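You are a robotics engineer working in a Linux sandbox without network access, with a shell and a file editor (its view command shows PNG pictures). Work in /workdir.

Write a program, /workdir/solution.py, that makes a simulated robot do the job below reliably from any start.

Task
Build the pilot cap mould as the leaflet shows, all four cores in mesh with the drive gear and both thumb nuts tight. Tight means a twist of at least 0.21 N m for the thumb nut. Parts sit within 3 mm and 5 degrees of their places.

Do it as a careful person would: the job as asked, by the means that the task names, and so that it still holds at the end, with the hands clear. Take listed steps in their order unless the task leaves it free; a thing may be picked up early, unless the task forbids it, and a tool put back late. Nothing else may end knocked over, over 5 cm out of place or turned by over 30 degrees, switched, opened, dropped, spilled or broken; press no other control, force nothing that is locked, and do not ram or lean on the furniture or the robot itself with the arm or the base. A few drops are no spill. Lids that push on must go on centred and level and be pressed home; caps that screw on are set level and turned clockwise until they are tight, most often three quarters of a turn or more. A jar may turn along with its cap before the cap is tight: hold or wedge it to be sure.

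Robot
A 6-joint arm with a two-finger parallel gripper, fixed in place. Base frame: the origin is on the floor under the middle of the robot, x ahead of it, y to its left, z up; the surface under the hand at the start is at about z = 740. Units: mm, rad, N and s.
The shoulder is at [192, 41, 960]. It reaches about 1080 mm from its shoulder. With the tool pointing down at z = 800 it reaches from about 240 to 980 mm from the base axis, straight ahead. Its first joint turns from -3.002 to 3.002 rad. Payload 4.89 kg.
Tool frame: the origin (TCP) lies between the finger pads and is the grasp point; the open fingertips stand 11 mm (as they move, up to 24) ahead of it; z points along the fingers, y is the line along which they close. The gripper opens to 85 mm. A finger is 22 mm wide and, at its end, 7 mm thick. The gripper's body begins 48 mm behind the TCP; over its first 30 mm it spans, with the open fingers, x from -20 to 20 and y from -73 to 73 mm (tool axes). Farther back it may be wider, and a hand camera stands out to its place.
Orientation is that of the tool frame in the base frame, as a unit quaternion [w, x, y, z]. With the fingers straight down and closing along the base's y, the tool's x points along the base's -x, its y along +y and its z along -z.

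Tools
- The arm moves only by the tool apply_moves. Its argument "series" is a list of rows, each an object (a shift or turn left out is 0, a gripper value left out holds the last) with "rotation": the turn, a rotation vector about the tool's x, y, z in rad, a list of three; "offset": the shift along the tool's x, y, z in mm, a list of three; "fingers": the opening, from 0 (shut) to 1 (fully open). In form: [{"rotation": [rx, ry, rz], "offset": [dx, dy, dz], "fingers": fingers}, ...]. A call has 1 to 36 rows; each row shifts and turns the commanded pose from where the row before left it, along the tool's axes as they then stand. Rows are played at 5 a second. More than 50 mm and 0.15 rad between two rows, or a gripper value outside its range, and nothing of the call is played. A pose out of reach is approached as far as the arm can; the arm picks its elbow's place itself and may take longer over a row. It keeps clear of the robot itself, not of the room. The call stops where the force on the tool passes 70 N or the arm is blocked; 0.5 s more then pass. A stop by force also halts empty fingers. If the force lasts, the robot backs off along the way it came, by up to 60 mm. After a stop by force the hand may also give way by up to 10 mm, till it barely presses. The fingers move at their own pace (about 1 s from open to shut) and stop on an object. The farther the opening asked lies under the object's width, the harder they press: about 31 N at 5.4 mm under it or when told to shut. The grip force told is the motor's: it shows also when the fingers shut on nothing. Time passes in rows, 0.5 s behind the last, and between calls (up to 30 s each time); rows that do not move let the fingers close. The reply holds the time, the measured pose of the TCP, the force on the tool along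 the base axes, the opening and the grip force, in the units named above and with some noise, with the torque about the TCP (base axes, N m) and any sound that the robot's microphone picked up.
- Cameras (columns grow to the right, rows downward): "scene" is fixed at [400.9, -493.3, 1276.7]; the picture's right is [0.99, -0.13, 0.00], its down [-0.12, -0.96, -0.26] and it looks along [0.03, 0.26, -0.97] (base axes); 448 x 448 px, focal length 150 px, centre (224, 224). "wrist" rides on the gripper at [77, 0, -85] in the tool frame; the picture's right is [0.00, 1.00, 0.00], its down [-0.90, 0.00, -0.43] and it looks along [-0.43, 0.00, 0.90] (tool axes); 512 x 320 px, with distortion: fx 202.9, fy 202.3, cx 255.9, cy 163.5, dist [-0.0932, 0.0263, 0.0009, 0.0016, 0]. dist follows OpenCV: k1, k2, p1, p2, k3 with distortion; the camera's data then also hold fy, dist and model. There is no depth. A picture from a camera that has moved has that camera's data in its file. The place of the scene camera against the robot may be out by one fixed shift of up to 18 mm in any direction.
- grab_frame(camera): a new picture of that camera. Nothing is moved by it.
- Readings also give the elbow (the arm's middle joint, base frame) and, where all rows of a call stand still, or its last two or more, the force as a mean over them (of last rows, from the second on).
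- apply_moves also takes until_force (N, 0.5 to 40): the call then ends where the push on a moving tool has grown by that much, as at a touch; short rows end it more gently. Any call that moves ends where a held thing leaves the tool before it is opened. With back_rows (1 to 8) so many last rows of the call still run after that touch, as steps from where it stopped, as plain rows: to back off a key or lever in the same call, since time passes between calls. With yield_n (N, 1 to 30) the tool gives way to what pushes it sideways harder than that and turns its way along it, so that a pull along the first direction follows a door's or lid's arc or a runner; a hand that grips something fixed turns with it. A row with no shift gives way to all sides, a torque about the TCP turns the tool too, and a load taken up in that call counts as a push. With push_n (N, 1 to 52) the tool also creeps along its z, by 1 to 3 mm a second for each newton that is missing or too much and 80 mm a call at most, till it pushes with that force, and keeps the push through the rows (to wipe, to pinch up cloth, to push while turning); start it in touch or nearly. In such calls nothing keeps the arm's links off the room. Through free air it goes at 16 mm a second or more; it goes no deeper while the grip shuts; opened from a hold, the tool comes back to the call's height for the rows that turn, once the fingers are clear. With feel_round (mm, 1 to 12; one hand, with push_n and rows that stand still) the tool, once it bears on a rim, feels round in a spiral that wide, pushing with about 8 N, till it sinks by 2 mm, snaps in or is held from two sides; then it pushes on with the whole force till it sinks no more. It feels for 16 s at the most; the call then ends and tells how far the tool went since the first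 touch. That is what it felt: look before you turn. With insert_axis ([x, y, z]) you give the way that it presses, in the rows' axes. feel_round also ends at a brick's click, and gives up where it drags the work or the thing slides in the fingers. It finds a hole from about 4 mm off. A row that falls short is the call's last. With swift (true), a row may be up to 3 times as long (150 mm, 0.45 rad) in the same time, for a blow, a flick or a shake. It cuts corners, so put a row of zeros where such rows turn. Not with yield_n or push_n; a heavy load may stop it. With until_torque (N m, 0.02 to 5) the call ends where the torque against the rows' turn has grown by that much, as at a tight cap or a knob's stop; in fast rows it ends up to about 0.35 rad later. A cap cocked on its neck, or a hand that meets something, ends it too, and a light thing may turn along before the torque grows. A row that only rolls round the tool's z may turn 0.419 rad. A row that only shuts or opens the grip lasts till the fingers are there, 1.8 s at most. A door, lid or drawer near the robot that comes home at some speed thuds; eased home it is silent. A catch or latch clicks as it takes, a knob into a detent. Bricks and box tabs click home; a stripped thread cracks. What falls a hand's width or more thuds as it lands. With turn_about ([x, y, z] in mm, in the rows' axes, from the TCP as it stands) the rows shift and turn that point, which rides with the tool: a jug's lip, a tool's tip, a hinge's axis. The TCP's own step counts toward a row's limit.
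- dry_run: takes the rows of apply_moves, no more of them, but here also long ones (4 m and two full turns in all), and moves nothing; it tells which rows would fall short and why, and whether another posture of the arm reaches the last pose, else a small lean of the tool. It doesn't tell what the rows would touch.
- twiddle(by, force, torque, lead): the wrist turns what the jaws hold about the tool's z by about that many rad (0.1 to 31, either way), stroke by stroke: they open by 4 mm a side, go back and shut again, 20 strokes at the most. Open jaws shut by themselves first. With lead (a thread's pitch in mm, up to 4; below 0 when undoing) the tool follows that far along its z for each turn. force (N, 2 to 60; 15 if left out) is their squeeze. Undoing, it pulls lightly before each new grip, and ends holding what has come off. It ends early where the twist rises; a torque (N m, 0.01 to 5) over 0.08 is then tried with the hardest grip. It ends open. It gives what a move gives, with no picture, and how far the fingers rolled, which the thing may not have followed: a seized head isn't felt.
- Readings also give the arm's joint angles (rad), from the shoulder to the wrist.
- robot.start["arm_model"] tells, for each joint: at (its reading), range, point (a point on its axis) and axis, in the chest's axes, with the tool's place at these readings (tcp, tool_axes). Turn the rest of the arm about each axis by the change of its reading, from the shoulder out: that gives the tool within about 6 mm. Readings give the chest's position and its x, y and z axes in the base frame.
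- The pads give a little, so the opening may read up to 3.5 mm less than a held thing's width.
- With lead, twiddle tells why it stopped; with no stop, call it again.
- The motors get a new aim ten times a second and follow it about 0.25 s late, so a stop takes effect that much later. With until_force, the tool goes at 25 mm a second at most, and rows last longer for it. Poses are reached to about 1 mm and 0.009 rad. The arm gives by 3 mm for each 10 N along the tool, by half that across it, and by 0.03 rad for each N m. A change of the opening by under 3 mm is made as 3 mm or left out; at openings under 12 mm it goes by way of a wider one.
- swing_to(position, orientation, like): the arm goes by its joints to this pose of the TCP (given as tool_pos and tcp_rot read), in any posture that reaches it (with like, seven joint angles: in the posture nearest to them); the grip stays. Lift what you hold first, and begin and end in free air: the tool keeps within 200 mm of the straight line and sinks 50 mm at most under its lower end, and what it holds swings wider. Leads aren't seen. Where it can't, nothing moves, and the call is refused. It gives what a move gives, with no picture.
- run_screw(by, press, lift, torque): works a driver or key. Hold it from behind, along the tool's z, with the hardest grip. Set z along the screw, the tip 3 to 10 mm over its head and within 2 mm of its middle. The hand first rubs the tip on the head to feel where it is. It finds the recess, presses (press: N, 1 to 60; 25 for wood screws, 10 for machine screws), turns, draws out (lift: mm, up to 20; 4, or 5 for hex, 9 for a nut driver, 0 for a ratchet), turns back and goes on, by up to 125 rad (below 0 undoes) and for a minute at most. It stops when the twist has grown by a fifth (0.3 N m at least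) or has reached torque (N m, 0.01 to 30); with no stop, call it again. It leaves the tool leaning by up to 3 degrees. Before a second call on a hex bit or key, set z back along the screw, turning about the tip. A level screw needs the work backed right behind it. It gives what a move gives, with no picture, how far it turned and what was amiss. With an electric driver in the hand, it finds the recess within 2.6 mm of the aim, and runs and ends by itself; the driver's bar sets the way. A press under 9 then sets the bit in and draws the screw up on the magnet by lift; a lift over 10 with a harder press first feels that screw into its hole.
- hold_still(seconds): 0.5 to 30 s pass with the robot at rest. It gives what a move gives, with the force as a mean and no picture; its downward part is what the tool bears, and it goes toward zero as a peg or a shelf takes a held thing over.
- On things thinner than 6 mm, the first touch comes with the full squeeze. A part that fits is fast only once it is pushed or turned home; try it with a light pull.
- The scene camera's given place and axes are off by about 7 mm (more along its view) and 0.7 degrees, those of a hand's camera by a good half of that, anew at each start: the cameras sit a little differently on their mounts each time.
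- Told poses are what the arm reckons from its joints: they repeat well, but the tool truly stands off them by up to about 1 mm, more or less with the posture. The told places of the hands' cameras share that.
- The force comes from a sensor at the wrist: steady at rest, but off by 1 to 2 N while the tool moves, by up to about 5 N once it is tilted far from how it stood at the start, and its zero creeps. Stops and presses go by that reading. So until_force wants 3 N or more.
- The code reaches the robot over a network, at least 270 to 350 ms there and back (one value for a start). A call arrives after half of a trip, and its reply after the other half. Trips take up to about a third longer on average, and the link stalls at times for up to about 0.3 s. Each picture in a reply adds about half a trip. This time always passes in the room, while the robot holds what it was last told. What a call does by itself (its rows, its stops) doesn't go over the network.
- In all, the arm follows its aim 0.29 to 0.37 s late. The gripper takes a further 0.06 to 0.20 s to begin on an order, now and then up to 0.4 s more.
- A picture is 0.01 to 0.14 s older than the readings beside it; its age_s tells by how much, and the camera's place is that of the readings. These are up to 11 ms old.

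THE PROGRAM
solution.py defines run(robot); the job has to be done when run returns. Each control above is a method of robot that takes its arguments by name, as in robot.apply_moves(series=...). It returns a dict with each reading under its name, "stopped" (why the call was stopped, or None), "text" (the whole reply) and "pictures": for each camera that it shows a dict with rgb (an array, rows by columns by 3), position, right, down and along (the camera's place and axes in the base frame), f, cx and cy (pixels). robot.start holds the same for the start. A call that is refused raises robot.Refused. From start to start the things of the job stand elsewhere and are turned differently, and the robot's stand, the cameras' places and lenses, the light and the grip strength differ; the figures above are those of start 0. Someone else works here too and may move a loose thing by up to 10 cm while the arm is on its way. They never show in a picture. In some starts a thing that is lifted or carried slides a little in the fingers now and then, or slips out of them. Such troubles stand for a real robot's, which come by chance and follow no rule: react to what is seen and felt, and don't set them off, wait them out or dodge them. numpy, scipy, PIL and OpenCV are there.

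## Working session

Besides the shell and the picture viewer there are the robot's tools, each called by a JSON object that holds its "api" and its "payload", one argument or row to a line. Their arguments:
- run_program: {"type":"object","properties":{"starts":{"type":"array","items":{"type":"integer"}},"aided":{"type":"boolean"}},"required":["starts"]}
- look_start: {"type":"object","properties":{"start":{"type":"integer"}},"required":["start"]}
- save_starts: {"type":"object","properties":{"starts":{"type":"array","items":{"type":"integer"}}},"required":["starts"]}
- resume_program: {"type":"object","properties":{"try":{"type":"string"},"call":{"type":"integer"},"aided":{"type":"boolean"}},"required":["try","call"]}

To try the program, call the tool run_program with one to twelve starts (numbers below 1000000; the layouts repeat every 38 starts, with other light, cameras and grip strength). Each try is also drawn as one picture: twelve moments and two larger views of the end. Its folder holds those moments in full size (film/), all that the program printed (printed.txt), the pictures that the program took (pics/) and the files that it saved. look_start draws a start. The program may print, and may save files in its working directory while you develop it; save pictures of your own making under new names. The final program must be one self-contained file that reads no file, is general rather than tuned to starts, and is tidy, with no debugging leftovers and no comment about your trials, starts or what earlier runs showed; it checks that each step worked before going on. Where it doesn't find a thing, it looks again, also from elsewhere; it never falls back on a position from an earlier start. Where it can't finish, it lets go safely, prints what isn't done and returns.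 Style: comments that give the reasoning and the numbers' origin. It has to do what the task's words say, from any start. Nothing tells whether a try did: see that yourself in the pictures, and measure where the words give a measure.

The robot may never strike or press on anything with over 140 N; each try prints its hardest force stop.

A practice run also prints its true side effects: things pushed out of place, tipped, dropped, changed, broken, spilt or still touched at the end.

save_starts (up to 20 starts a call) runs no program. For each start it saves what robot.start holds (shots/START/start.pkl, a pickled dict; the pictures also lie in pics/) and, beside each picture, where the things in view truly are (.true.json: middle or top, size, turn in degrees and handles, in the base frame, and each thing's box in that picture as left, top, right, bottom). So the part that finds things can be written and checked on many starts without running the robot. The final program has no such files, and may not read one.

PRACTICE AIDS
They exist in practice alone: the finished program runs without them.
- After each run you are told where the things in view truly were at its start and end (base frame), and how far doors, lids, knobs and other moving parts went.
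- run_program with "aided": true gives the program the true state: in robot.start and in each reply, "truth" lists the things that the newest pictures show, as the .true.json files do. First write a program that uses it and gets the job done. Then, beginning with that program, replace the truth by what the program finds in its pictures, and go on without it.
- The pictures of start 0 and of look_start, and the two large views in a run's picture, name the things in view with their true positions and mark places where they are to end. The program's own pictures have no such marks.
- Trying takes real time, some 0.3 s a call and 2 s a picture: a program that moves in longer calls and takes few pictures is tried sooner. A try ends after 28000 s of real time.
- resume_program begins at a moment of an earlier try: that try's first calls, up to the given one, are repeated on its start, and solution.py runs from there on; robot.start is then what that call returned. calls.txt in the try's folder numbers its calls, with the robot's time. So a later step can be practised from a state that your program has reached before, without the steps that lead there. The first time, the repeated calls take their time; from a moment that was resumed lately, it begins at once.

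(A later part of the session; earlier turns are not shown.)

{"api": "run_program", "payload": {
  "starts": [152,153,154,155,158,164,168,172,177,182,184,187],
  "aided": true
}}

```text
start 152: the program ran to its end; ended at 1939 s after 669 calls; force stops 0; side effects: none; picture: runs/023_start152/film.png
truly, at the start (base frame, mm): bronze bush middle [689.0, 202.0, 754.0], turned -39.0 degrees; geared core middle [809.0, -7.0, 780.0], turned 149.0 degrees; bronze bush middle [476.0, -216.0, 754.0], turned -159.0 degrees; geared core middle [764.0, 223.0, 780.0], turned -12.0 degrees; bronze bush middle [504.0, -65.0, 754.0], turned -49.0 degrees; geared core middle [730.0, -184.0, 780.0], turned -95.0 degrees; bronze bush middle [842.0, 109.0, 754.0], turned -44.0 degrees; geared core middle [504.0, 89.0, 780.0], turned -109.0 degrees; drive gear middle [498.0, -575.0, 753.0], turned 107.0 degrees; guide pillar middle [622.0, -18.0, 796.0], turned -92.0 degrees; black spacer middle [506.0, -335.0, 759.0], turned -159.0 degrees; guide pillar middle [686.0, -20.0, 796.0], turned -92.0 degrees; black spacer middle [733.0, -447.0, 759.0], turned 152.0 degrees; stripper plate middle [733.0, -659.0, 775.0], turned -171.0 degrees; thumb nut middle [486.0, -390.0, 748.0], turned 104.0 degrees; thumb nut middle [507.0, -285.0, 748.0], turned 67.0 degrees
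truly, at the end (base frame, mm): geared core middle [585.0, -280.0, 793.0], turned -16.0 degrees; geared core middle [585.0, -220.0, 793.0], turned -32.0 degrees; geared core middle [646.0, -219.0, 793.0], turned 4.0 degrees; geared core middle [645.0, -280.0, 793.0], turned -114.0 degrees; guide pillar middle [663.0, -168.0, 798.0], turned -132.0 degrees; guide pillar middle [567.0, -332.0, 798.0], turned -142.0 degrees; stripper plate middle [615.0, -250.0, 824.0], turned 90.0 degrees; thumb nut middle [615.0, -332.0, 823.0], turned 78.0 degrees; thumb nut middle [615.0, -168.0, 823.0], turned 20.0 degrees; leaflet middle [917.0, -288.0, 873.0], turned -76.0 degrees; plate rest middle [694.0, -627.0, 749.0], turned -79.0 degrees; core holder middle [657.0, 41.0, 754.0], turned -92.0 degrees
A bush has slipped out of the fingers.
A gear has slipped out of the fingers.
A core has slipped out of the fingers.
A pillar has slipped out of the fingers.
A pillar has slipped out of the fingers.
A spacer has slipped out of the fingers.
A thumb nut has taken a twist of 0.3 N m.
A nut has slipped out of the fingers.
A thumb nut has taken a twist of 0.3 N m.
The mould is built and both thumb nuts are tight.

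start 153: the program ran to its end; ended at 1539 s after 498 calls; force stops 0; side effects: none; picture: runs/023_start153/film.png
truly, at the start (base frame, mm): bronze bush middle [744.0, -220.0, 754.0], turned 25.0 degrees; geared core middle [569.0, -69.0, 780.0], turned -101.0 degrees; bronze bush middle [537.0, 155.0, 754.0], turned 158.0 degrees; geared core middle [501.0, 3.0, 780.0], turned -169.0 degrees; bronze bush middle [533.0, -135.0, 754.0], turned 9.0 degrees; geared core middle [514.0, 68.0, 780.0], turned -8.0 degrees; bronze bush middle [430.0, 121.0, 754.0], turned 78.0 degrees; geared core middle [817.0, 191.0, 780.0], turned -121.0 degrees; drive gear middle [450.0, -222.0, 753.0], turned -107.0 degrees; guide pillar middle [662.0, -2.0, 796.0], turned -97.0 degrees; black spacer middle [540.0, -662.0, 759.0], turned 164.0 degrees; guide pillar middle [725.0, -10.0, 796.0], turned -97.0 degrees; black spacer middle [491.0, -307.0, 759.0], turned -176.0 degrees; stripper plate middle [706.0, -473.0, 776.0], turned -100.0 degrees; thumb nut middle [523.0, -244.0, 748.0], turned -33.0 degrees; thumb nut middle [452.0, -506.0, 748.0], turned -75.0 degrees
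truly, at the end (base frame, mm): geared core middle [645.0, -220.0, 793.0], turned -52.0 degrees; geared core middle [646.0, -280.0, 793.0], turned -169.0 degrees; geared core middle [585.0, -219.0, 793.0], turned -18.0 degrees; geared core middle [585.0, -280.0, 793.0], turned -131.0 degrees; guide pillar middle [663.0, -168.0, 798.0], turned -127.0 degrees; guide pillar middle [567.0, -332.0, 798.0], turned -147.0 degrees; stripper plate middle [615.0, -250.0, 824.0], turned 90.0 degrees; thumb nut middle [615.0, -168.0, 823.0], turned -78.0 degrees; thumb nut middle [615.0, -332.0, 823.0], turned -89.0 degrees; plate rest middle [730.0, -577.0, 749.0], turned -89.0 degrees; leaflet middle [966.0, -149.0, 873.0], turned -77.0 degrees; core holder middle [701.0, 54.0, 754.0], turned -97.0 degrees
A nut has slipped out of the fingers.
A thumb nut has taken a twist of 0.25 N m.
A thumb nut has taken a twist of 0.25 N m.
The mould is built and both thumb nuts are tight.

start 154: the program ran to its end; ended at 1560 s after 524 calls; force stops 0; side effects: none; picture: runs/023_start154/film.png
truly, at the start (base frame, mm): bronze bush middle [451.0, 13.0, 754.0], turned 25.0 degrees; geared core middle [757.0, -167.0, 780.0], turned 81.0 degrees; bronze bush middle [398.0, -86.0, 754.0], turned 36.0 degrees; geared core middle [537.0, 156.0, 780.0], turned 115.0 degrees; bronze bush middle [547.0, 65.0, 754.0], turned -66.0 degrees; geared core middle [727.0, 126.0, 783.0], turned 98.0 degrees; bronze bush middle [452.0, -205.0, 754.0], turned 6.0 degrees; geared core middle [693.0, -150.0, 780.0], turned 81.0 degrees; drive gear middle [357.0, -648.0, 753.0], turned -111.0 degrees; guide pillar middle [636.0, -6.0, 796.0], turned -84.0 degrees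; black spacer middle [412.0, -322.0, 759.0], turned -35.0 degrees; guide pillar middle [699.0, 1.0, 796.0], turned -84.0 degrees; black spacer middle [398.0, -457.0, 759.0], turned 25.0 degrees; stripper plate middle [678.0, -655.0, 771.0], turned 65.0 degrees; thumb nut middle [715.0, -403.0, 748.0], turned -103.0 degrees; thumb nut middle [496.0, -544.0, 748.0], turned -37.0 degrees
truly, at the end (base frame, mm): geared core middle [595.0, -280.0, 793.0], turned 98.0 degrees; geared core middle [535.0, -220.0, 793.0], turned 95.0 degrees; geared core middle [535.0, -280.0, 793.0], turned 85.0 degrees; geared core middle [595.0, -219.0, 793.0], turned 87.0 degrees; guide pillar middle [613.0, -168.0, 798.0], turned -114.0 degrees; guide pillar middle [517.0, -332.0, 798.0], turned -134.0 degrees; stripper plate middle [565.0, -250.0, 824.0], turned 90.0 degrees; thumb nut middle [565.0, -168.0, 823.0], turned -49.0 degrees; thumb nut middle [565.0, -332.0, 823.0], turned -66.0 degrees; plate rest middle [755.0, -569.0, 749.0], turned -109.0 degrees; leaflet middle [927.0, -196.0, 873.0], turned -96.0 degrees; core holder middle [661.0, 57.0, 754.0], turned -84.0 degrees
A spacer has slipped out of the fingers.
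A thumb nut has taken a twist of 0.3 N m.
A thumb nut has taken a twist of 0.3 N m.
The mould is built and both thumb nuts are tight.

start 155: the program ran to its end; ended at 1672 s after 546 calls; force stops 0; side effects: none; picture: runs/023_start155/film.png
truly, at the start (base frame, mm): bronze bush middle [689.0, 98.0, 754.0], turned 169.0 degrees; geared core middle [773.0, -331.0, 780.0], turned 83.0 degrees; bronze bush middle [553.0, -96.0, 754.0], turned 134.0 degrees; geared core middle [520.0, -172.0, 780.0], turned -163.0 degrees; bronze bush middle [904.0, -72.0, 754.0], turned 134.0 degrees; geared core middle [466.0, -71.0, 780.0], turned -89.0 degrees; bronze bush middle [703.0, -259.0, 754.0], turned -149.0 degrees; geared core middle [829.0, -77.0, 780.0], turned -140.0 degrees; drive gear middle [685.0, -342.0, 753.0], turned -18.0 degrees; guide pillar middle [624.0, -96.0, 796.0], turned -88.0 degrees; black spacer middle [513.0, -618.0, 759.0], turned -5.0 degrees; guide pillar middle [688.0, -94.0, 796.0], turned -88.0 degrees; stripper plate middle [698.0, -715.0, 775.0], turned 51.0 degrees; thumb nut middle [727.0, -422.0, 748.0], turned -38.0 degrees; thumb nut middle [511.0, -777.0, 748.0], turned -38.0 degrees; core holder middle [653.0, -35.0, 754.0], turned -88.0 degrees
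truly, at the end (base frame, mm): geared core middle [595.0, -320.0, 793.0], turned 118.0 degrees; geared core middle [535.0, -381.0, 793.0], turned 19.0 degrees; geared core middle [596.0, -380.0, 793.0], turned 101.0 degrees; geared core middle [535.0, -319.0, 793.0], turned -131.0 degrees; guide pillar middle [517.0, -432.0, 798.0], turned -138.0 degrees; stripper plate middle [566.0, -350.0, 824.0], turned -90.0 degrees; thumb nut middle [565.0, -432.0, 823.0], turned 63.0 degrees; thumb nut middle [565.0, -268.0, 823.0], turned -43.0 degrees; plate rest middle [629.0, -653.0, 749.0], turned -77.0 degrees; leaflet middle [928.0, -362.0, 873.0], turned -94.0 degrees; core holder middle [653.0, -35.0, 754.0], turned -88.0 degrees
A core has slipped out of the fingers.
A nut has slipped out of the fingers.
A thumb nut has taken a twist of 0.25 N m.
A thumb nut has taken a twist of 0.25 N m.
The mould is built and both thumb nuts are tight.

start 158: the program ran to its end; ended at 1990 s after 716 calls; force stops 0; side effects: none; picture: runs/023_start158/film.png
truly, at the start (base frame, mm): bronze bush middle [825.0, 36.0, 754.0], turned -91.0 degrees; geared core middle [571.0, 107.0, 780.0], turned -25.0 degrees; bronze bush middle [484.0, 190.0, 754.0], turned 106.0 degrees; geared core middle [643.0, -98.0, 780.0], turned 109.0 degrees; bronze bush middle [848.0, 91.0, 754.0], turned 73.0 degrees; geared core middle [536.0, -55.0, 780.0], turned -120.0 degrees; bronze bush middle [799.0, -229.0, 754.0], turned -8.0 degrees; geared core middle [380.0, 11.0, 780.0], turned -27.0 degrees; drive gear middle [483.0, -203.0, 753.0], turned -51.0 degrees; guide pillar middle [691.0, -20.0, 796.0], turned -89.0 degrees; black spacer middle [788.0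, -377.0, 759.0], turned -22.0 degrees; guide pillar middle [755.0, -19.0, 796.0], turned -89.0 degrees; black spacer middle [522.0, -425.0, 759.0], turned 71.0 degrees; stripper plate middle [740.0, -701.0, 771.0], turned 73.0 degrees; thumb nut middle [463.0, -310.0, 748.0], turned 12.0 degrees; thumb nut middle [697.0, -427.0, 748.0], turned -26.0 degrees
truly, at the end (base frame, mm): geared core middle [585.0, -220.0, 793.0], turned -36.0 degrees; geared core middle [645.0, -220.0, 793.0], turned 129.0 degrees; geared core middle [646.0, -280.0, 793.0], turned -113.0 degrees; geared core middle [585.0, -280.0, 793.0], turned -54.0 degrees; guide pillar middle [663.0, -168.0, 798.0], turned -124.0 degrees; black spacer middle [615.0, -332.0, 787.0], turned -32.0 degrees; guide pillar middle [567.0, -332.0, 798.0], turned -79.0 degrees; stripper plate middle [615.0, -250.0, 824.0], turned -90.0 degrees; thumb nut middle [615.0, -332.0, 823.0], turned 138.0 degrees; thumb nut middle [615.0, -168.0, 823.0], turned 22.0 degrees; plate rest middle [730.0, -582.0, 749.0], turned -70.0 degrees; leaflet middle [974.0, -250.0, 873.0], turned -91.0 degrees; core holder middle [723.0, 42.0, 754.0], turned -89.0 degrees
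A core has slipped out of the fingers.
A pillar has slipped out of the fingers.
A plate has slipped out of the fingers.
A plate has slipped out of the fingers.
A thumb nut has taken a twist of 0.3 N m.
A nut has slipped out of the fingers.
A thumb nut has taken a twist of 0.3 N m.
The mould is built and both thumb nuts are tight.

start 164: the program ran to its end; ended at 1692 s after 578 calls; force stops 0; side effects: none; picture: runs/023_start164/film.png
truly, at the start (base frame, mm): bronze bush middle [510.0, -67.0, 754.0], turned -9.0 degrees; geared core middle [604.0, -44.0, 780.0], turned 117.0 degrees; geared core middle [426.0, -47.0, 780.0], turned 163.0 degrees; bronze bush middle [814.0, -169.0, 754.0], turned -177.0 degrees; geared core middle [544.0, 74.0, 780.0], turned -89.0 degrees; bronze bush middle [868.0, 22.0, 754.0], turned -122.0 degrees; geared core middle [789.0, 174.0, 780.0], turned -14.0 degrees; drive gear middle [470.0, -278.0, 753.0], turned 66.0 degrees; guide pillar middle [683.0, -25.0, 796.0], turned -90.0 degrees; black spacer middle [413.0, -462.0, 759.0], turned 58.0 degrees; guide pillar middle [747.0, -25.0, 796.0], turned -90.0 degrees; black spacer middle [555.0, -539.0, 759.0], turned -169.0 degrees; stripper plate middle [700.0, -504.0, 776.0], turned -72.0 degrees; thumb nut middle [485.0, -411.0, 748.0], turned 135.0 degrees; thumb nut middle [755.0, -238.0, 748.0], turned -40.0 degrees; core holder middle [715.0, 35.0, 754.0], turned -90.0 degrees
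truly, at the end (base frame, mm): geared core middle [645.0, -219.0, 793.0], turned 116.0 degrees; geared core middle [645.0, -281.0, 793.0], turned 177.0 degrees; geared core middle [584.0, -220.0, 793.0], turned -100.0 degrees; geared core middle [585.0, -280.0, 793.0], turned -17.0 degrees; guide pillar middle [663.0, -168.0, 798.0], turned -120.0 degrees; guide pillar middle [567.0, -332.0, 798.0], turned -140.0 degrees; stripper plate middle [615.0, -250.0, 824.0], turned 90.0 degrees; thumb nut middle [615.0, -332.0, 823.0], turned 105.0 degrees; thumb nut middle [615.0, -168.0, 823.0], turned -71.0 degrees; plate rest middle [701.0, -504.0, 749.0], turned -72.0 degrees; leaflet middle [981.0, -309.0, 873.0], turned -86.0 degrees; core holder middle [715.0, 35.0, 754.0], turned -90.0 degrees
A spacer has slipped out of the fingers.
A spacer has slipped out of the fingers.
A thumb nut has taken a twist of 0.3 N m.
A thumb nut has taken a twist of 0.3 N m.
The mould is built and both thumb nuts are tight.

start 168: the program ran to its end; ended at 1855 s after 776 calls; force stops 0; side effects: none; picture: runs/023_start168/film.png
truly, at the start (base frame, mm): bronze bush middle [412.0, -186.0, 754.0], turned 140.0 degrees; geared core middle [488.0, 189.0, 780.0], turned 146.0 degrees; bronze bush middle [741.0, -172.0, 754.0], turned 26.0 degrees; geared core middle [666.0, -234.0, 780.0], turned 154.0 degrees; bronze bush middle [723.0, 186.0, 754.0], turned -104.0 degrees; geared core middle [558.0, 172.0, 780.0], turned -44.0 degrees; bronze bush middle [744.0, -333.0, 754.0], turned 176.0 degrees; geared core middle [526.0, -9.0, 780.0], turned -168.0 degrees; drive gear middle [412.0, -317.0, 753.0], turned -51.0 degrees; guide pillar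 middle [633.0, -25.0, 796.0], turned -90.0 degrees; black spacer middle [411.0, -402.0, 759.0], turned -177.0 degrees; guide pillar middle [697.0, -25.0, 796.0], turned -90.0 degrees; stripper plate middle [652.0, -659.0, 775.0], turned 80.0 degrees; thumb nut middle [542.0, -572.0, 748.0], turned -86.0 degrees; thumb nut middle [696.0, -413.0, 748.0], turned 125.0 degrees
truly, at the end (base frame, mm): geared core middle [568.0, -208.0, 795.0], turned 132.0 degrees; bronze bush middle [535.0, -280.0, 763.0], turned -15.0 degrees; geared core middle [596.0, -220.0, 793.0], turned -77.0 degrees; geared core middle [535.0, -220.0, 793.0], turned -66.0 degrees; bronze bush middle [595.0, -280.0, 763.0], turned 134.0 degrees; geared core middle [595.0, -280.0, 793.0], turned -167.0 degrees; drive gear middle [565.0, -250.0, 790.0], turned -59.0 degrees; guide pillar middle [633.0, -25.0, 796.0], turned -90.0 degrees; black spacer middle [411.0, -402.0, 759.0], turned -177.0 degrees; guide pillar middle [697.0, -25.0, 796.0], turned -90.0 degrees; black spacer middle [485.0, -591.0, 759.0], turned 116.0 degrees; stripper plate middle [437.0, 268.0, 758.0], turned 21.0 degrees; thumb nut middle [542.0, -572.0, 748.0], turned -86.0 degrees; thumb nut middle [696.0, -413.0, 748.0], turned 125.0 degrees; core holder middle [665.0, 35.0, 754.0], turned -90.0 degrees; leaflet middle [913.0, -276.0, 873.0], turned -84.0 degrees
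A bush has slipped out of the fingers.
A gear has slipped out of the fingers.
A core has slipped out of the fingers.
Stopped: a core could not be built in. Not built in: 1 core, 2 pillar, 2 spacer, 1 plate, 2 nut.

start 172: the program ran to its end; ended at 1432 s after 474 calls; force stops 0; side effects: none; picture: runs/023_start172/film.png
truly, at the start (base frame, mm): bronze bush middle [416.0, 143.0, 754.0], turned -180.0 degrees; geared core middle [695.0, -233.0, 780.0], turned -47.0 degrees; bronze bush middle [824.0, 25.0, 754.0], turned 31.0 degrees; geared core middle [545.0, -111.0, 780.0], turned -44.0 degrees; bronze bush middle [547.0, 21.0, 754.0], turned -104.0 degrees; geared core middle [358.0, -126.0, 780.0], turned 142.0 degrees; bronze bush middle [687.0, -170.0, 754.0], turned -177.0 degrees; geared core middle [715.0, 159.0, 780.0], turned 149.0 degrees; drive gear middle [547.0, -490.0, 753.0], turned 172.0 degrees; guide pillar middle [633.0, -75.0, 796.0], turned -90.0 degrees; black spacer middle [312.0, -496.0, 759.0], turned -26.0 degrees; guide pillar middle [697.0, -75.0, 796.0], turned -90.0 degrees; black spacer middle [696.0, -466.0, 759.0], turned 115.0 degrees; stripper plate middle [773.0, -637.0, 774.0], turned 23.0 degrees; thumb nut middle [439.0, -477.0, 748.0], turned 26.0 degrees; thumb nut middle [474.0, -652.0, 748.0], turned -89.0 degrees
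truly, at the end (base frame, mm): geared core middle [595.0, -269.0, 793.0], turned 63.0 degrees; geared core middle [595.0, -330.0, 793.0], turned -33.0 degrees; geared core middle [535.0, -330.0, 793.0], turned 112.0 degrees; geared core middle [535.0, -269.0, 793.0], turned 146.0 degrees; guide pillar middle [613.0, -218.0, 798.0], turned -110.0 degrees; guide pillar middle [517.0, -382.0, 798.0], turned -50.0 degrees; stripper plate middle [565.0, -299.0, 824.0], turned -90.0 degrees; thumb nut middle [565.0, -218.0, 823.0], turned 13.0 degrees; thumb nut middle [565.0, -382.0, 823.0], turned -102.0 degrees; leaflet middle [882.0, -262.0, 873.0], turned -90.0 degrees; plate rest middle [758.0, -615.0, 749.0], turned -75.0 degrees; core holder middle [665.0, -15.0, 754.0], turned -90.0 degrees
A thumb nut has taken a twist of 0.25 N m.
A thumb nut has taken a twist of 0.25 N m.
The mould is built and both thumb nuts are tight.

start 177: the program ran to its end; ended at 1207 s after 507 calls; force stops 0; side effects: none; picture: runs/023_start177/film.png
truly, at the start (base frame, mm): bronze bush middle [532.0, 152.0, 754.0], turned -131.0 degrees; geared core middle [371.0, 66.0, 780.0], turned 179.0 degrees; bronze bush middle [520.0, 98.0, 754.0], turned 167.0 degrees; geared core middle [815.0, -56.0, 780.0], turned -8.0 degrees; bronze bush middle [453.0, -149.0, 754.0], turned -96.0 degrees; geared core middle [749.0, -172.0, 780.0], turned -43.0 degrees; bronze bush middle [966.0, 26.0, 754.0], turned 26.0 degrees; geared core middle [585.0, 13.0, 780.0], turned -16.0 degrees; drive gear middle [454.0, -255.0, 753.0], turned 177.0 degrees; guide pillar middle [661.0, -23.0, 796.0], turned -91.0 degrees; black spacer middle [737.0, -295.0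, 759.0], turned 134.0 degrees; guide pillar middle [724.0, -24.0, 796.0], turned -91.0 degrees; black spacer middle [786.0, -343.0, 759.0], turned 17.0 degrees; stripper plate middle [576.0, -652.0, 758.0], turned 39.0 degrees; thumb nut middle [604.0, -453.0, 748.0], turned -164.0 degrees; thumb nut middle [731.0, -414.0, 748.0], turned -149.0 degrees
truly, at the end (base frame, mm): bronze bush middle [585.0, -220.0, 763.0], turned 139.0 degrees; geared core middle [584.0, -280.0, 793.0], turned -121.0 degrees; geared core middle [584.0, -220.0, 793.0], turned -8.0 degrees; bronze bush middle [646.0, -220.0, 763.0], turned -164.0 degrees; geared core middle [646.0, -220.0, 793.0], turned -26.0 degrees; geared core middle [645.0, -280.0, 793.0], turned -13.0 degrees; drive gear middle [615.0, -250.0, 790.0], turned 154.0 degrees; guide pillar middle [638.0, -111.0, 748.0], turned -89.0 degrees; black spacer middle [737.0, -295.0, 759.0], turned 134.0 degrees; guide pillar middle [663.0, -168.0, 798.0], turned -121.0 degrees; black spacer middle [786.0, -343.0, 759.0], turned 17.0 degrees; stripper plate middle [576.0, -652.0, 758.0], turned 39.0 degrees; thumb nut middle [604.0, -453.0, 748.0], turned -164.0 degrees; thumb nut middle [731.0, -414.0, 748.0], turned -149.0 degrees; core holder middle [694.0, 37.0, 754.0], turned -91.0 degrees
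A pillar has slipped out of the fingers.
Stopped: a pillar could not be built in. Not built in: 1 pillar, 2 spacer, 1 plate, 2 nut.

start 182: the program ran to its end; ended at 1602 s after 543 calls; force stops 0; side effects: none; picture: runs/023_start182/film.png
truly, at the start (base frame, mm): bronze bush middle [429.0, 148.0, 754.0], turned -148.0 degrees; geared core middle [816.0, 46.0, 780.0], turned -156.0 degrees; bronze bush middle [413.0, -67.0, 754.0], turned -132.0 degrees; geared core middle [541.0, -25.0, 780.0], turned -70.0 degrees; bronze bush middle [416.0, -145.0, 754.0], turned 161.0 degrees; geared core middle [763.0, -96.0, 780.0], turned -171.0 degrees; bronze bush middle [555.0, 216.0, 754.0], turned 159.0 degrees; geared core middle [559.0, 91.0, 780.0], turned -84.0 degrees; drive gear middle [354.0, -271.0, 753.0], turned 169.0 degrees; guide pillar middle [636.0, 31.0, 796.0], turned -91.0 degrees; black spacer middle [721.0, -225.0, 759.0], turned -112.0 degrees; guide pillar middle [700.0, 30.0, 796.0], turned -91.0 degrees; black spacer middle [539.0, -464.0, 759.0], turned -88.0 degrees; stripper plate middle [691.0, -551.0, 776.0], turned -57.0 degrees; thumb nut middle [475.0, -506.0, 748.0], turned -5.0 degrees; thumb nut middle [715.0, -318.0, 748.0], turned 62.0 degrees
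truly, at the end (base frame, mm): geared core middle [535.0, -230.0, 793.0], turned -154.0 degrees; geared core middle [595.0, -170.0, 793.0], turned -71.0 degrees; geared core middle [595.0, -230.0, 793.0], turned -161.0 degrees; geared core middle [535.0, -170.0, 793.0], turned -84.0 degrees; guide pillar middle [613.0, -118.0, 798.0], turned -121.0 degrees; guide pillar middle [517.0, -282.0, 798.0], turned -140.0 degrees; stripper plate middle [565.0, -199.0, 824.0], turned -90.0 degrees; thumb nut middle [565.0, -282.0, 823.0], turned -20.0 degrees; thumb nut middle [565.0, -118.0, 823.0], turned 108.0 degrees; plate rest middle [682.0, -481.0, 749.0], turned -72.0 degrees; leaflet middle [920.0, -226.0, 873.0], turned -92.0 degrees; core holder middle [668.0, 90.0, 754.0], turned -91.0 degrees
A spacer has slipped out of the fingers.
A nut has slipped out of the fingers.
A thumb nut has taken a twist of 0.3 N m.
A thumb nut has taken a twist of 0.3 N m.
The mould is built and both thumb nuts are tight.

start 184: the program ran to its end; ended at 1775 s after 604 calls; force stops 0; side effects: none; picture: runs/023_start184/film.png
truly, at the start (base frame, mm): bronze bush middle [792.0, 27.0, 754.0], turned 7.0 degrees; geared core middle [481.0, 36.0, 780.0], turned -22.0 degrees; bronze bush middle [441.0, -222.0, 754.0], turned -136.0 degrees; geared core middle [748.0, -386.0, 780.0], turned -91.0 degrees; bronze bush middle [377.0, -208.0, 754.0], turned -45.0 degrees; geared core middle [772.0, -107.0, 780.0], turned -80.0 degrees; bronze bush middle [508.0, -94.0, 754.0], turned 15.0 degrees; geared core middle [469.0, 141.0, 780.0], turned 86.0 degrees; drive gear middle [423.0, -291.0, 753.0], turned -84.0 degrees; guide pillar middle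 [580.0, -148.0, 796.0], turned -100.0 degrees; black spacer middle [421.0, -465.0, 759.0], turned -1.0 degrees; guide pillar middle [643.0, -160.0, 796.0], turned -100.0 degrees; black spacer middle [512.0, -553.0, 759.0], turned -65.0 degrees; stripper plate middle [680.0, -783.0, 773.0], turned 90.0 degrees; thumb nut middle [744.0, -471.0, 748.0], turned -160.0 degrees; thumb nut middle [565.0, -568.0, 748.0], turned -104.0 degrees
truly, at the end (base frame, mm): geared core middle [596.0, -380.0, 793.0], turned -82.0 degrees; geared core middle [595.0, -319.0, 793.0], turned 35.0 degrees; geared core middle [535.0, -380.0, 793.0], turned 156.0 degrees; geared core middle [535.0, -319.0, 793.0], turned 16.0 degrees; guide pillar middle [517.0, -432.0, 798.0], turned 9.0 degrees; guide pillar middle [613.0, -268.0, 798.0], turned -120.0 degrees; stripper plate middle [565.0, -349.0, 824.0], turned -90.0 degrees; thumb nut middle [565.0, -268.0, 823.0], turned 160.0 degrees; thumb nut middle [565.0, -432.0, 823.0], turned -65.0 degrees; plate rest middle [671.0, -688.0, 749.0], turned -79.0 degrees; core holder middle [622.0, -95.0, 754.0], turned -100.0 degrees; leaflet middle [919.0, -428.0, 873.0], turned -93.0 degrees
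A gear has slipped out of the fingers.
A core has slipped out of the fingers.
A pillar has slipped out of the fingers.
A thumb nut has taken a twist of 0.3 N m.
A thumb nut has taken a twist of 0.3 N m.
The mould is built and both thumb nuts are tight.

start 187: the program ran to its end; ended at 2175 s after 736 calls; force stops 0; side effects: none; picture: runs/023_start187/film.png
truly, at the start (base frame, mm): bronze bush middle [614.0, -70.0, 754.0], turned 101.0 degrees; geared core middle [599.0, 192.0, 780.0], turned -74.0 degrees; bronze bush middle [395.0, 99.0, 754.0], turned -23.0 degrees; geared core middle [849.0, 176.0, 780.0], turned -107.0 degrees; bronze bush middle [446.0, -167.0, 754.0], turned 3.0 degrees; geared core middle [797.0, -70.0, 780.0], turned 79.0 degrees; bronze bush middle [472.0, -35.0, 754.0], turned -123.0 degrees; geared core middle [820.0, 63.0, 780.0], turned -159.0 degrees; drive gear middle [684.0, -456.0, 753.0], turned 82.0 degrees; guide pillar middle [683.0, -25.0, 796.0], turned -90.0 degrees; black spacer middle [476.0, -304.0, 759.0], turned 26.0 degrees; guide pillar middle [747.0, -25.0, 796.0], turned -90.0 degrees; black spacer middle [773.0, -278.0, 759.0], turned -89.0 degrees; stripper plate middle [823.0, -660.0, 774.0], turned 117.0 degrees; thumb nut middle [468.0, -534.0, 748.0], turned -149.0 degrees; thumb nut middle [494.0, -230.0, 748.0], turned -169.0 degrees
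truly, at the end (base frame, mm): geared core middle [585.0, -219.0, 793.0], turned -84.0 degrees; bronze bush middle [584.0, -280.0, 763.0], turned 37.0 degrees; geared core middle [584.0, -280.0, 793.0], turned -117.0 degrees; bronze bush middle [645.0, -280.0, 763.0], turned -39.0 degrees; geared core middle [645.0, -219.0, 793.0], turned 88.0 degrees; geared core middle [645.0, -280.0, 793.0], turned -159.0 degrees; drive gear middle [615.0, -250.0, 790.0], turned 79.0 degrees; guide pillar middle [663.0, -168.0, 798.0], turned -120.0 degrees; black spacer middle [615.0, -167.0, 787.0], turned 116.0 degrees; guide pillar middle [567.0, -332.0, 798.0], turned -146.0 degrees; black spacer middle [616.0, -332.0, 787.0], turned -19.0 degrees; stripper plate middle [689.0, -480.0, 758.0], turned 61.0 degrees; plate rest middle [831.0, -575.0, 749.0], turned -111.0 degrees; leaflet middle [958.0, -215.0, 873.0], turned -85.0 degrees
A plate has slipped out of the fingers.
Stopped: a plate could not be built in. Not built in: 1 plate, 2 nut.
```

```bash
cd /workdir; python3 brief.py 023_start168 023_start177 023_start187 023_start155 | sed 's/P[a-z][a-z]~*✓ //g' | cut -c1-500; echo; sed -n '/INJECT plate/,$p' runs/023_start187/log.txt | grep -v "^   at\|route\|   pic" | cut -c1-170 | head -40
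```

```text
023_start168 Pbu DROPPED:bush Pbu/57 put Pbu MISS i Pge DROPPED:gear Pco inj:core CH i i make:room i i make:room Pco/86 BLOCK i make:room i CH Ppi/57 MISS search:core Ppl/11 put i CH make:room i i make:room i i make:room i i make:room i i i i make:room i i make:room i i make:room i i make:room i i make:room i i make:room i i make:room i i make:room i i make:room i i make:room i i make:room i i make:room i i make:room i i make:room Traceback:(most cpu 403
023_start177 Pco/11 put Ppi inj:pillar CH i i make:room i make:room i make:room i make:room i make:room i make:room i make:room i make:room i make:room i make:room i make:room i make:room i make:room i make:room i make:room i make:room i make:room i make:room i make:room i make:room i make:room i make:room i make:room i make:room Traceback:(most cpu 201
023_start187 Ppl/29 inj:plate Ppl MISS Ppl MISS Ppl MISS Ppl MISS Ppl MISS Ppl MISS Ppl MISS Ppl MISS Ppl MISS Ppl MISS Ppl MISS Ppl MISS Ppl MISS Ppl MISS Ppl MISS Ppl MISS Ppl MISS Ppl MISS Ppl MISS Ppl MISS Ppl MISS Ppl MISS Traceback:(most cpu 594
023_start155 Pco inj:core Pco/52 put Ppl/20✓ Pnu inj:nut cpu 128

INJECT plate [ -25. -111.  206.]
DROPPED plate [ 590. -360.  946.] dev
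large leaflet [ 956. -214.  740.] 0.73
large holder [715.  36. 740.] 0.96
large plate [ 689. -479.  770.] 0.85
large rest [ 828. -573.  740.] 0.81 12604 ERR [-3.1  2.   0. ] t0
plain [ 468. -539.  752.] nut [ 468. -534.  740.] 0.0 sup 0.84 0.9 1583 0.12 
plain [ 489. -230.  752.] nut [ 494. -230.  740.] 0.0 sup 0.82 0.89 1801 0.14 
plain [ 876. -656.  752.] core [ 880. -659.  740.] 0.0 sup -0.53 1.58 677 0.72 surplus
plain [ 684. -479.  820.] nut [ 686. -483.  807.] 0.0 sup -0.51 2.04 1750 1.06 surplus
plain [ 918. -548.  752.] core [ 925. -544.  740.] 0.0 sup -0.51 1.57 805 0.65 surplus
plain [ 768. -428.  788.] core [ 794. -433.  780.] 0.0 sup -0.46 1.52 1416 0.66 surplus
plain [ 846. -560.  752.] core [ 850. -556.  740.] 0.0 sup -0.53 1.62 894 1.01 surplus
plain [ 606. -527.  788.] gear [ 502. -575.  777.] 0.0 sup -0.33 1.35 18 0.34 surplus
plain [ 732. -467.  788.] gear [ 693. -577.  779.] 0.0 sup -0.66 1.54 60 1.04 surplus
plain [ 864. -650.  770.] nut [ 850. -642.  758.] 0.0 sup -0.16 2.19 694 0.51 surplus
plain [ 705. -518.  788.] nut [ 700. -522.  779.] 0.0 sup -0.63 1.73 1301 0.89 surplus
plain [ 681. -440.  788.] nut [ 675. -440.  779.] 0.0 sup -0.62 1.73 1648 0.84 surplus
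plain [ 672. -485.  846.] core [ 698. -474.  778.] 0.0 sup -0.48 1.97 2098 1.1 surplus
plain [ 651. -491.  788.] gear [ 728. -590.  778.] 0.0 sup -0.32 1.86 403 0.59 surplus
plain [ 909. -539.  770.] nut [ 890. -540.  758.] 0.0 sup -0.19 2.03 788 0.49 surplus
plain [777. 121. 770.] spacer [777. 111. 740.] 0.0 sup -0.64 1.71 889 1.04 surplus
plain [777.  76. 770.] spacer [776.  77. 740.] 0.0 sup -0.61 1.73 899 1.03 surplus
   free core 171.4 [-1.  -2.9  5.5] 0.197 False
explain [ 876. -656.  752.] core [ 982. -676.  820.] 3.14 sup -0.17 1.29 31 0.11 surplus
   free core 132.3 [ 9.5 20.2 83.7] 0.474 False
explain [ 684. -479.  820.] core [ 677. -387.  766.] 1.75 sup -0.26 1.52 35 9.05 surplus
   free core 135.8 [-14.8  -4.2  21.8] 0.644 False
explain [ 918. -548.  752.] core [ 995. -501.  766.] 1.75 sup -0.51 1.46 103 0.22 surplus
   free core 132.1 [-8.  23.6 64.4] 0.514 False
explain [ 768. -428.  788.] core [ 846. -498.  766.] 1.75 sup -0.51 1.56 392 0.49 surplus
   free core 55.0 [ 0.5  2.1 14.6] 0.044 True
explain [ 846. -560.  752.] core [ 898. -687.  766.] 1.75 sup -0.1 3.65 110 1.05 surplus
   free core 100.4 [-0.5 -0.7  0.2] 0.425 False
explain [ 606. -527.  788.] core [ 503. -590.  766.] 1.75 sup -0.03 1.1 2 0.0 surplus
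   free pillar 58.5 [-9.   4.5 63.2] 0.543 False
explain [ 732. -467.  788.] pillar [ 877. -376.  748.] 1.57 sup -0.52 1.55 595 0.4 surplus
   free core 46.9 [-7.5  4.8 14.9] 0.588 False
explain [ 864. -650.  770.] core [ 989. -676.  740.] 0.0 sup -0.46 1.46 66 0.46 surplus
   free pillar 60.3 [  6.1 -13.9  63.8] 0.484 False
```

```bash
cd /workdir; sed -n '/INJECT pillar/,$p' runs/023_start177/log.txt | grep -v "^   at\|route\|   pic" | cut -c1-170 | head -24; echo; sed -n '/INJECT core/,$p' runs/023_start168/log.txt | grep -v "^   at\|route\|   pic\|^   [a-z]* \[" | cut -c1-170 | head -50
```

```text
INJECT pillar [ 49. 209. 178.]
   NOTE ['heard: thud']
DROPPED pillar [663. -41. 918.] dev
   refit holder [692.5  36.  754. ] tilt 0.0 by [-2.5  0.4  0. ] sup 0.92 area 65060 ERR [-1.5 -1.   0. ] t0
   refit pillar [724.  -23.7 796. ] tilt 0.0 by [0.1 0.3 0. ] sup 0.57 area 1180 ERR [-0.   0.3  0. ] t0
plain [663. -41. 820.] pillar [663. -41. 746.] 0.0 sup 0.25 0.58 1491 1.1 
plain [ 597. -110.  752.] spacer [ 609. -119.  740.] 0.0 sup 0.31 0.6 799 0.6 surplus
plain [ 600. -113.  770.] spacer [ 609. -119.  740.] 0.0 sup 0.31 0.62 798 0.59 surplus
plain [663. -41. 846.] pillar [663. -41. 746.] 0.0 sup 0.25 0.58 1491 1.1 
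plain [ 603. -116.  788.] spacer [ 609. -119.  740.] 0.0 sup 0.31 0.62 796 0.6 surplus
plain [660. -26. 770.] pillar [662. -41. 746.] 0.0 sup 0.22 0.56 1534 1.05 
plain [666. -41. 788.] pillar [663. -41. 746.] 0.0 sup 0.22 0.57 1581 1.15 
plain [756.  40. 770.] spacer [761.  29. 740.] 0.0 sup -0.72 1.66 1004 1.13 surplus
plain [753. -29. 770.] core [761. -42. 740.] 0.0 sup -0.41 2.02 2162 1.11 surplus
plain [750. 124. 770.] spacer [793.  36. 768.] 0.0 sup -0.1 1.12 4 0.0 surplus
plain [756.  88. 770.] spacer [759.  88. 740.] 0.0 sup -0.63 1.74 1030 1.05 surplus
explain [663. -41. 820.] pillar [663. -41. 768.] 0.0 sup 0.57 0.89 2005 0.52 
   free pillar 89.6 [ 0.3 -0.3  1.3] 0.002 True
explain [ 597. -110.  752.] pillar [ 590. -109.  748.] 1.57 sup 0.82 0.96 1535 0.03 surplus
   free pillar 49.9 [ 2.5 -0.3 51.4] 0.221 False
explain [660. -26. 770.] pillar [816.  -7. 748.] 1.57 sup -0.12 3.5 260 0.87 surplus
explain [756.  40. 770.] pillar [774.  31. 740.] 0.0 sup -0.0 1.39 298 1.73 surplus
   free core 100.3 [ 0. -0.  0.] 0.001 False
explain [750. 124. 770.] core [857.  55. 766.] 1.75 sup -0.0 1.0 0 7.0 surplus

INJECT core [ -0.  78. 169.]
DROPPED core [ 565. -171.  908.] dev
   refit holder [666.3  35.5 754. ] tilt 0.0 by [ 0.1 -0.1  0. ] sup 0.91 area 37791 ERR [1.3 0.5 0. ] t0
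   refit pillar [697.  -25.2 796. ] tilt 0.0 by [-2.4 -0.   0. ] sup 0.52 area 1841 ERR [ 0.  -0.2  0. ] t0
   refit pillar [633.5 -25.8 796. ] tilt 0.0 by [-0.4 -0.3  0. ] sup 0.47 area 1956 ERR [ 0.5 -0.8  0. ] t0
plain [ 564. -224.  820.] spacer [ 563. -225.  789.] 0.0 sup 0.27 0.22 4674 0.13 surplus
plain [ 567. -218.  846.] core [ 564. -209.  768.] 0.0 sup 0.1 0.56 5356 0.25 
   free core 78.9 [-6.5  6.3 17.6] 0.224 True
explain [ 564. -224.  820.] core [ 591. -171.  796.] 1.38 sup 0.27 0.79 8799 0.03 
   reconsider core 1.38 [ 576. -207.  804.] [('core', 0.91, 0.26), ('core', 0.9, 0.25)] CHANGED
   free core 48.9 [-0.7 -0.5  9.4] 0.247 True
inspect core [ 566. -210.  796.]
   free core 48.2 [ -0.8   0.5 -12.6] 0.371 True
   refit core [ 566.6 -209.6  795.5] tilt 48.2 by [ 0.2  0.1 -0.3] sup 0.24 area 9016 ERR [ 1.6 -1.6 -1.5] t56
   reconsider core 0.84 [ 567. -210.  796.] [('core', 0.84, 0.17), ('pillar', 1.11, 0.08)] 
inspect core [ 567. -210.  796.]
   free core 48.9 [ -1.1   1.  -13. ] 0.381 True
   refit core [ 566.3 -209.8  795.1] tilt 48.9 by [-0.3 -0.3 -0.4] sup 0.23 area 8947 ERR [ 1.3 -1.8 -1.9] t56
   reconsider core 0.85 [ 566. -210.  795.] [('core', 0.85, 0.16), ('pillar', 1.08, 0.08)] 
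make room core [] []
inspect core [ 566. -210.  795.]
   free core 49.1 [ -1.6   1.3 -12.9] 0.377 True
   refit core [ 566.  -209.5  795.2] tilt 49.1 by [-0.2  0.3  0.1] sup 0.24 area 8916 ERR [ 1.  -1.5 -1.8] t56
   reconsider core 0.86 [ 566. -209.  795.] [('core', 0.86, 0.16), ('pillar', 1.11, 0.08)] 
inspect core [ 566. -209.  795.]
   free core 48.9 [ -0.9   0.9 -12.5] 0.374 True
   refit core [ 566.3 -209.5  795.6] tilt 48.9 by [ 0.2 -0.   0.4] sup 0.24 area 8976 ERR [ 1.3 -1.5 -1.4] t56
   reconsider core 0.85 [ 566. -210.  796.] [('core', 0.85, 0.17), ('pillar', 1.1, 0.08)] 
make room core [] []
inspect core [ 566. -210.  796.]
   free core 49.4 [ -1.4   1.3 -12.7] 0.379 True
   refit core [ 566.4 -209.5  795.4] tilt 49.4 by [ 0.2 -0.  -0.1] sup 0.24 area 8981 ERR [ 1.4 -1.5 -1.6] t56
   reconsider core 0.86 [ 566. -210.  795.] [('core', 0.86, 0.16), ('pillar', 1.12, 0.08)] 
pick core cost 806 w 13 35 swing 86.0 tilt 49 ERR [ 1.4 -1.5 -1.6] t56
   last look [-0.6  1.6  0. ] 0.38 0.39 1931 ERR [ 0.9  0.1 -1.6] t56
   blocked
inspect core [ 566. -210.  795.]
   free core 50.1 [ -1.5   1.3 -13.7] 0.394 True
   refit core [ 567.3 -208.3  794.4] tilt 50.1 by [ 0.8  1.2 -1. ] sup 0.25 area 8926 ERR [ 1.3 -1.3 -2.6] t52
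   reconsider core 0.87 [ 567. -208.  794.] [('core', 0.87, 0.08), ('pillar', 1.12, 0.07)] 
make room core [] []
inspect core [ 567. -208.  794.]
   free core 48.7 [ -1.    0.4 -13.5] 0.371 True
   refit core [ 567.3 -208.2  794.6] tilt 48.7 by [0.  0.2 0.2] sup 0.25 area 8977 ERR [ 1.3 -1.2 -2.4] t52
   reconsider core 0.85 [ 567. -208.  795.] [('pillar', 1.17, 0.08), ('core', 0.85, 0.08)] CHANGED
   free pillar 68.0 [-9.9  0.1 23.6] 0.308 True
   grooves 0.34 0.35
pick pillar cost 113 w 16 38 swing 57.0 tilt 112 ERR none
   last look [5.3 0.2 0. ] 0.07 0.11 1553 ERR none
   missed
```

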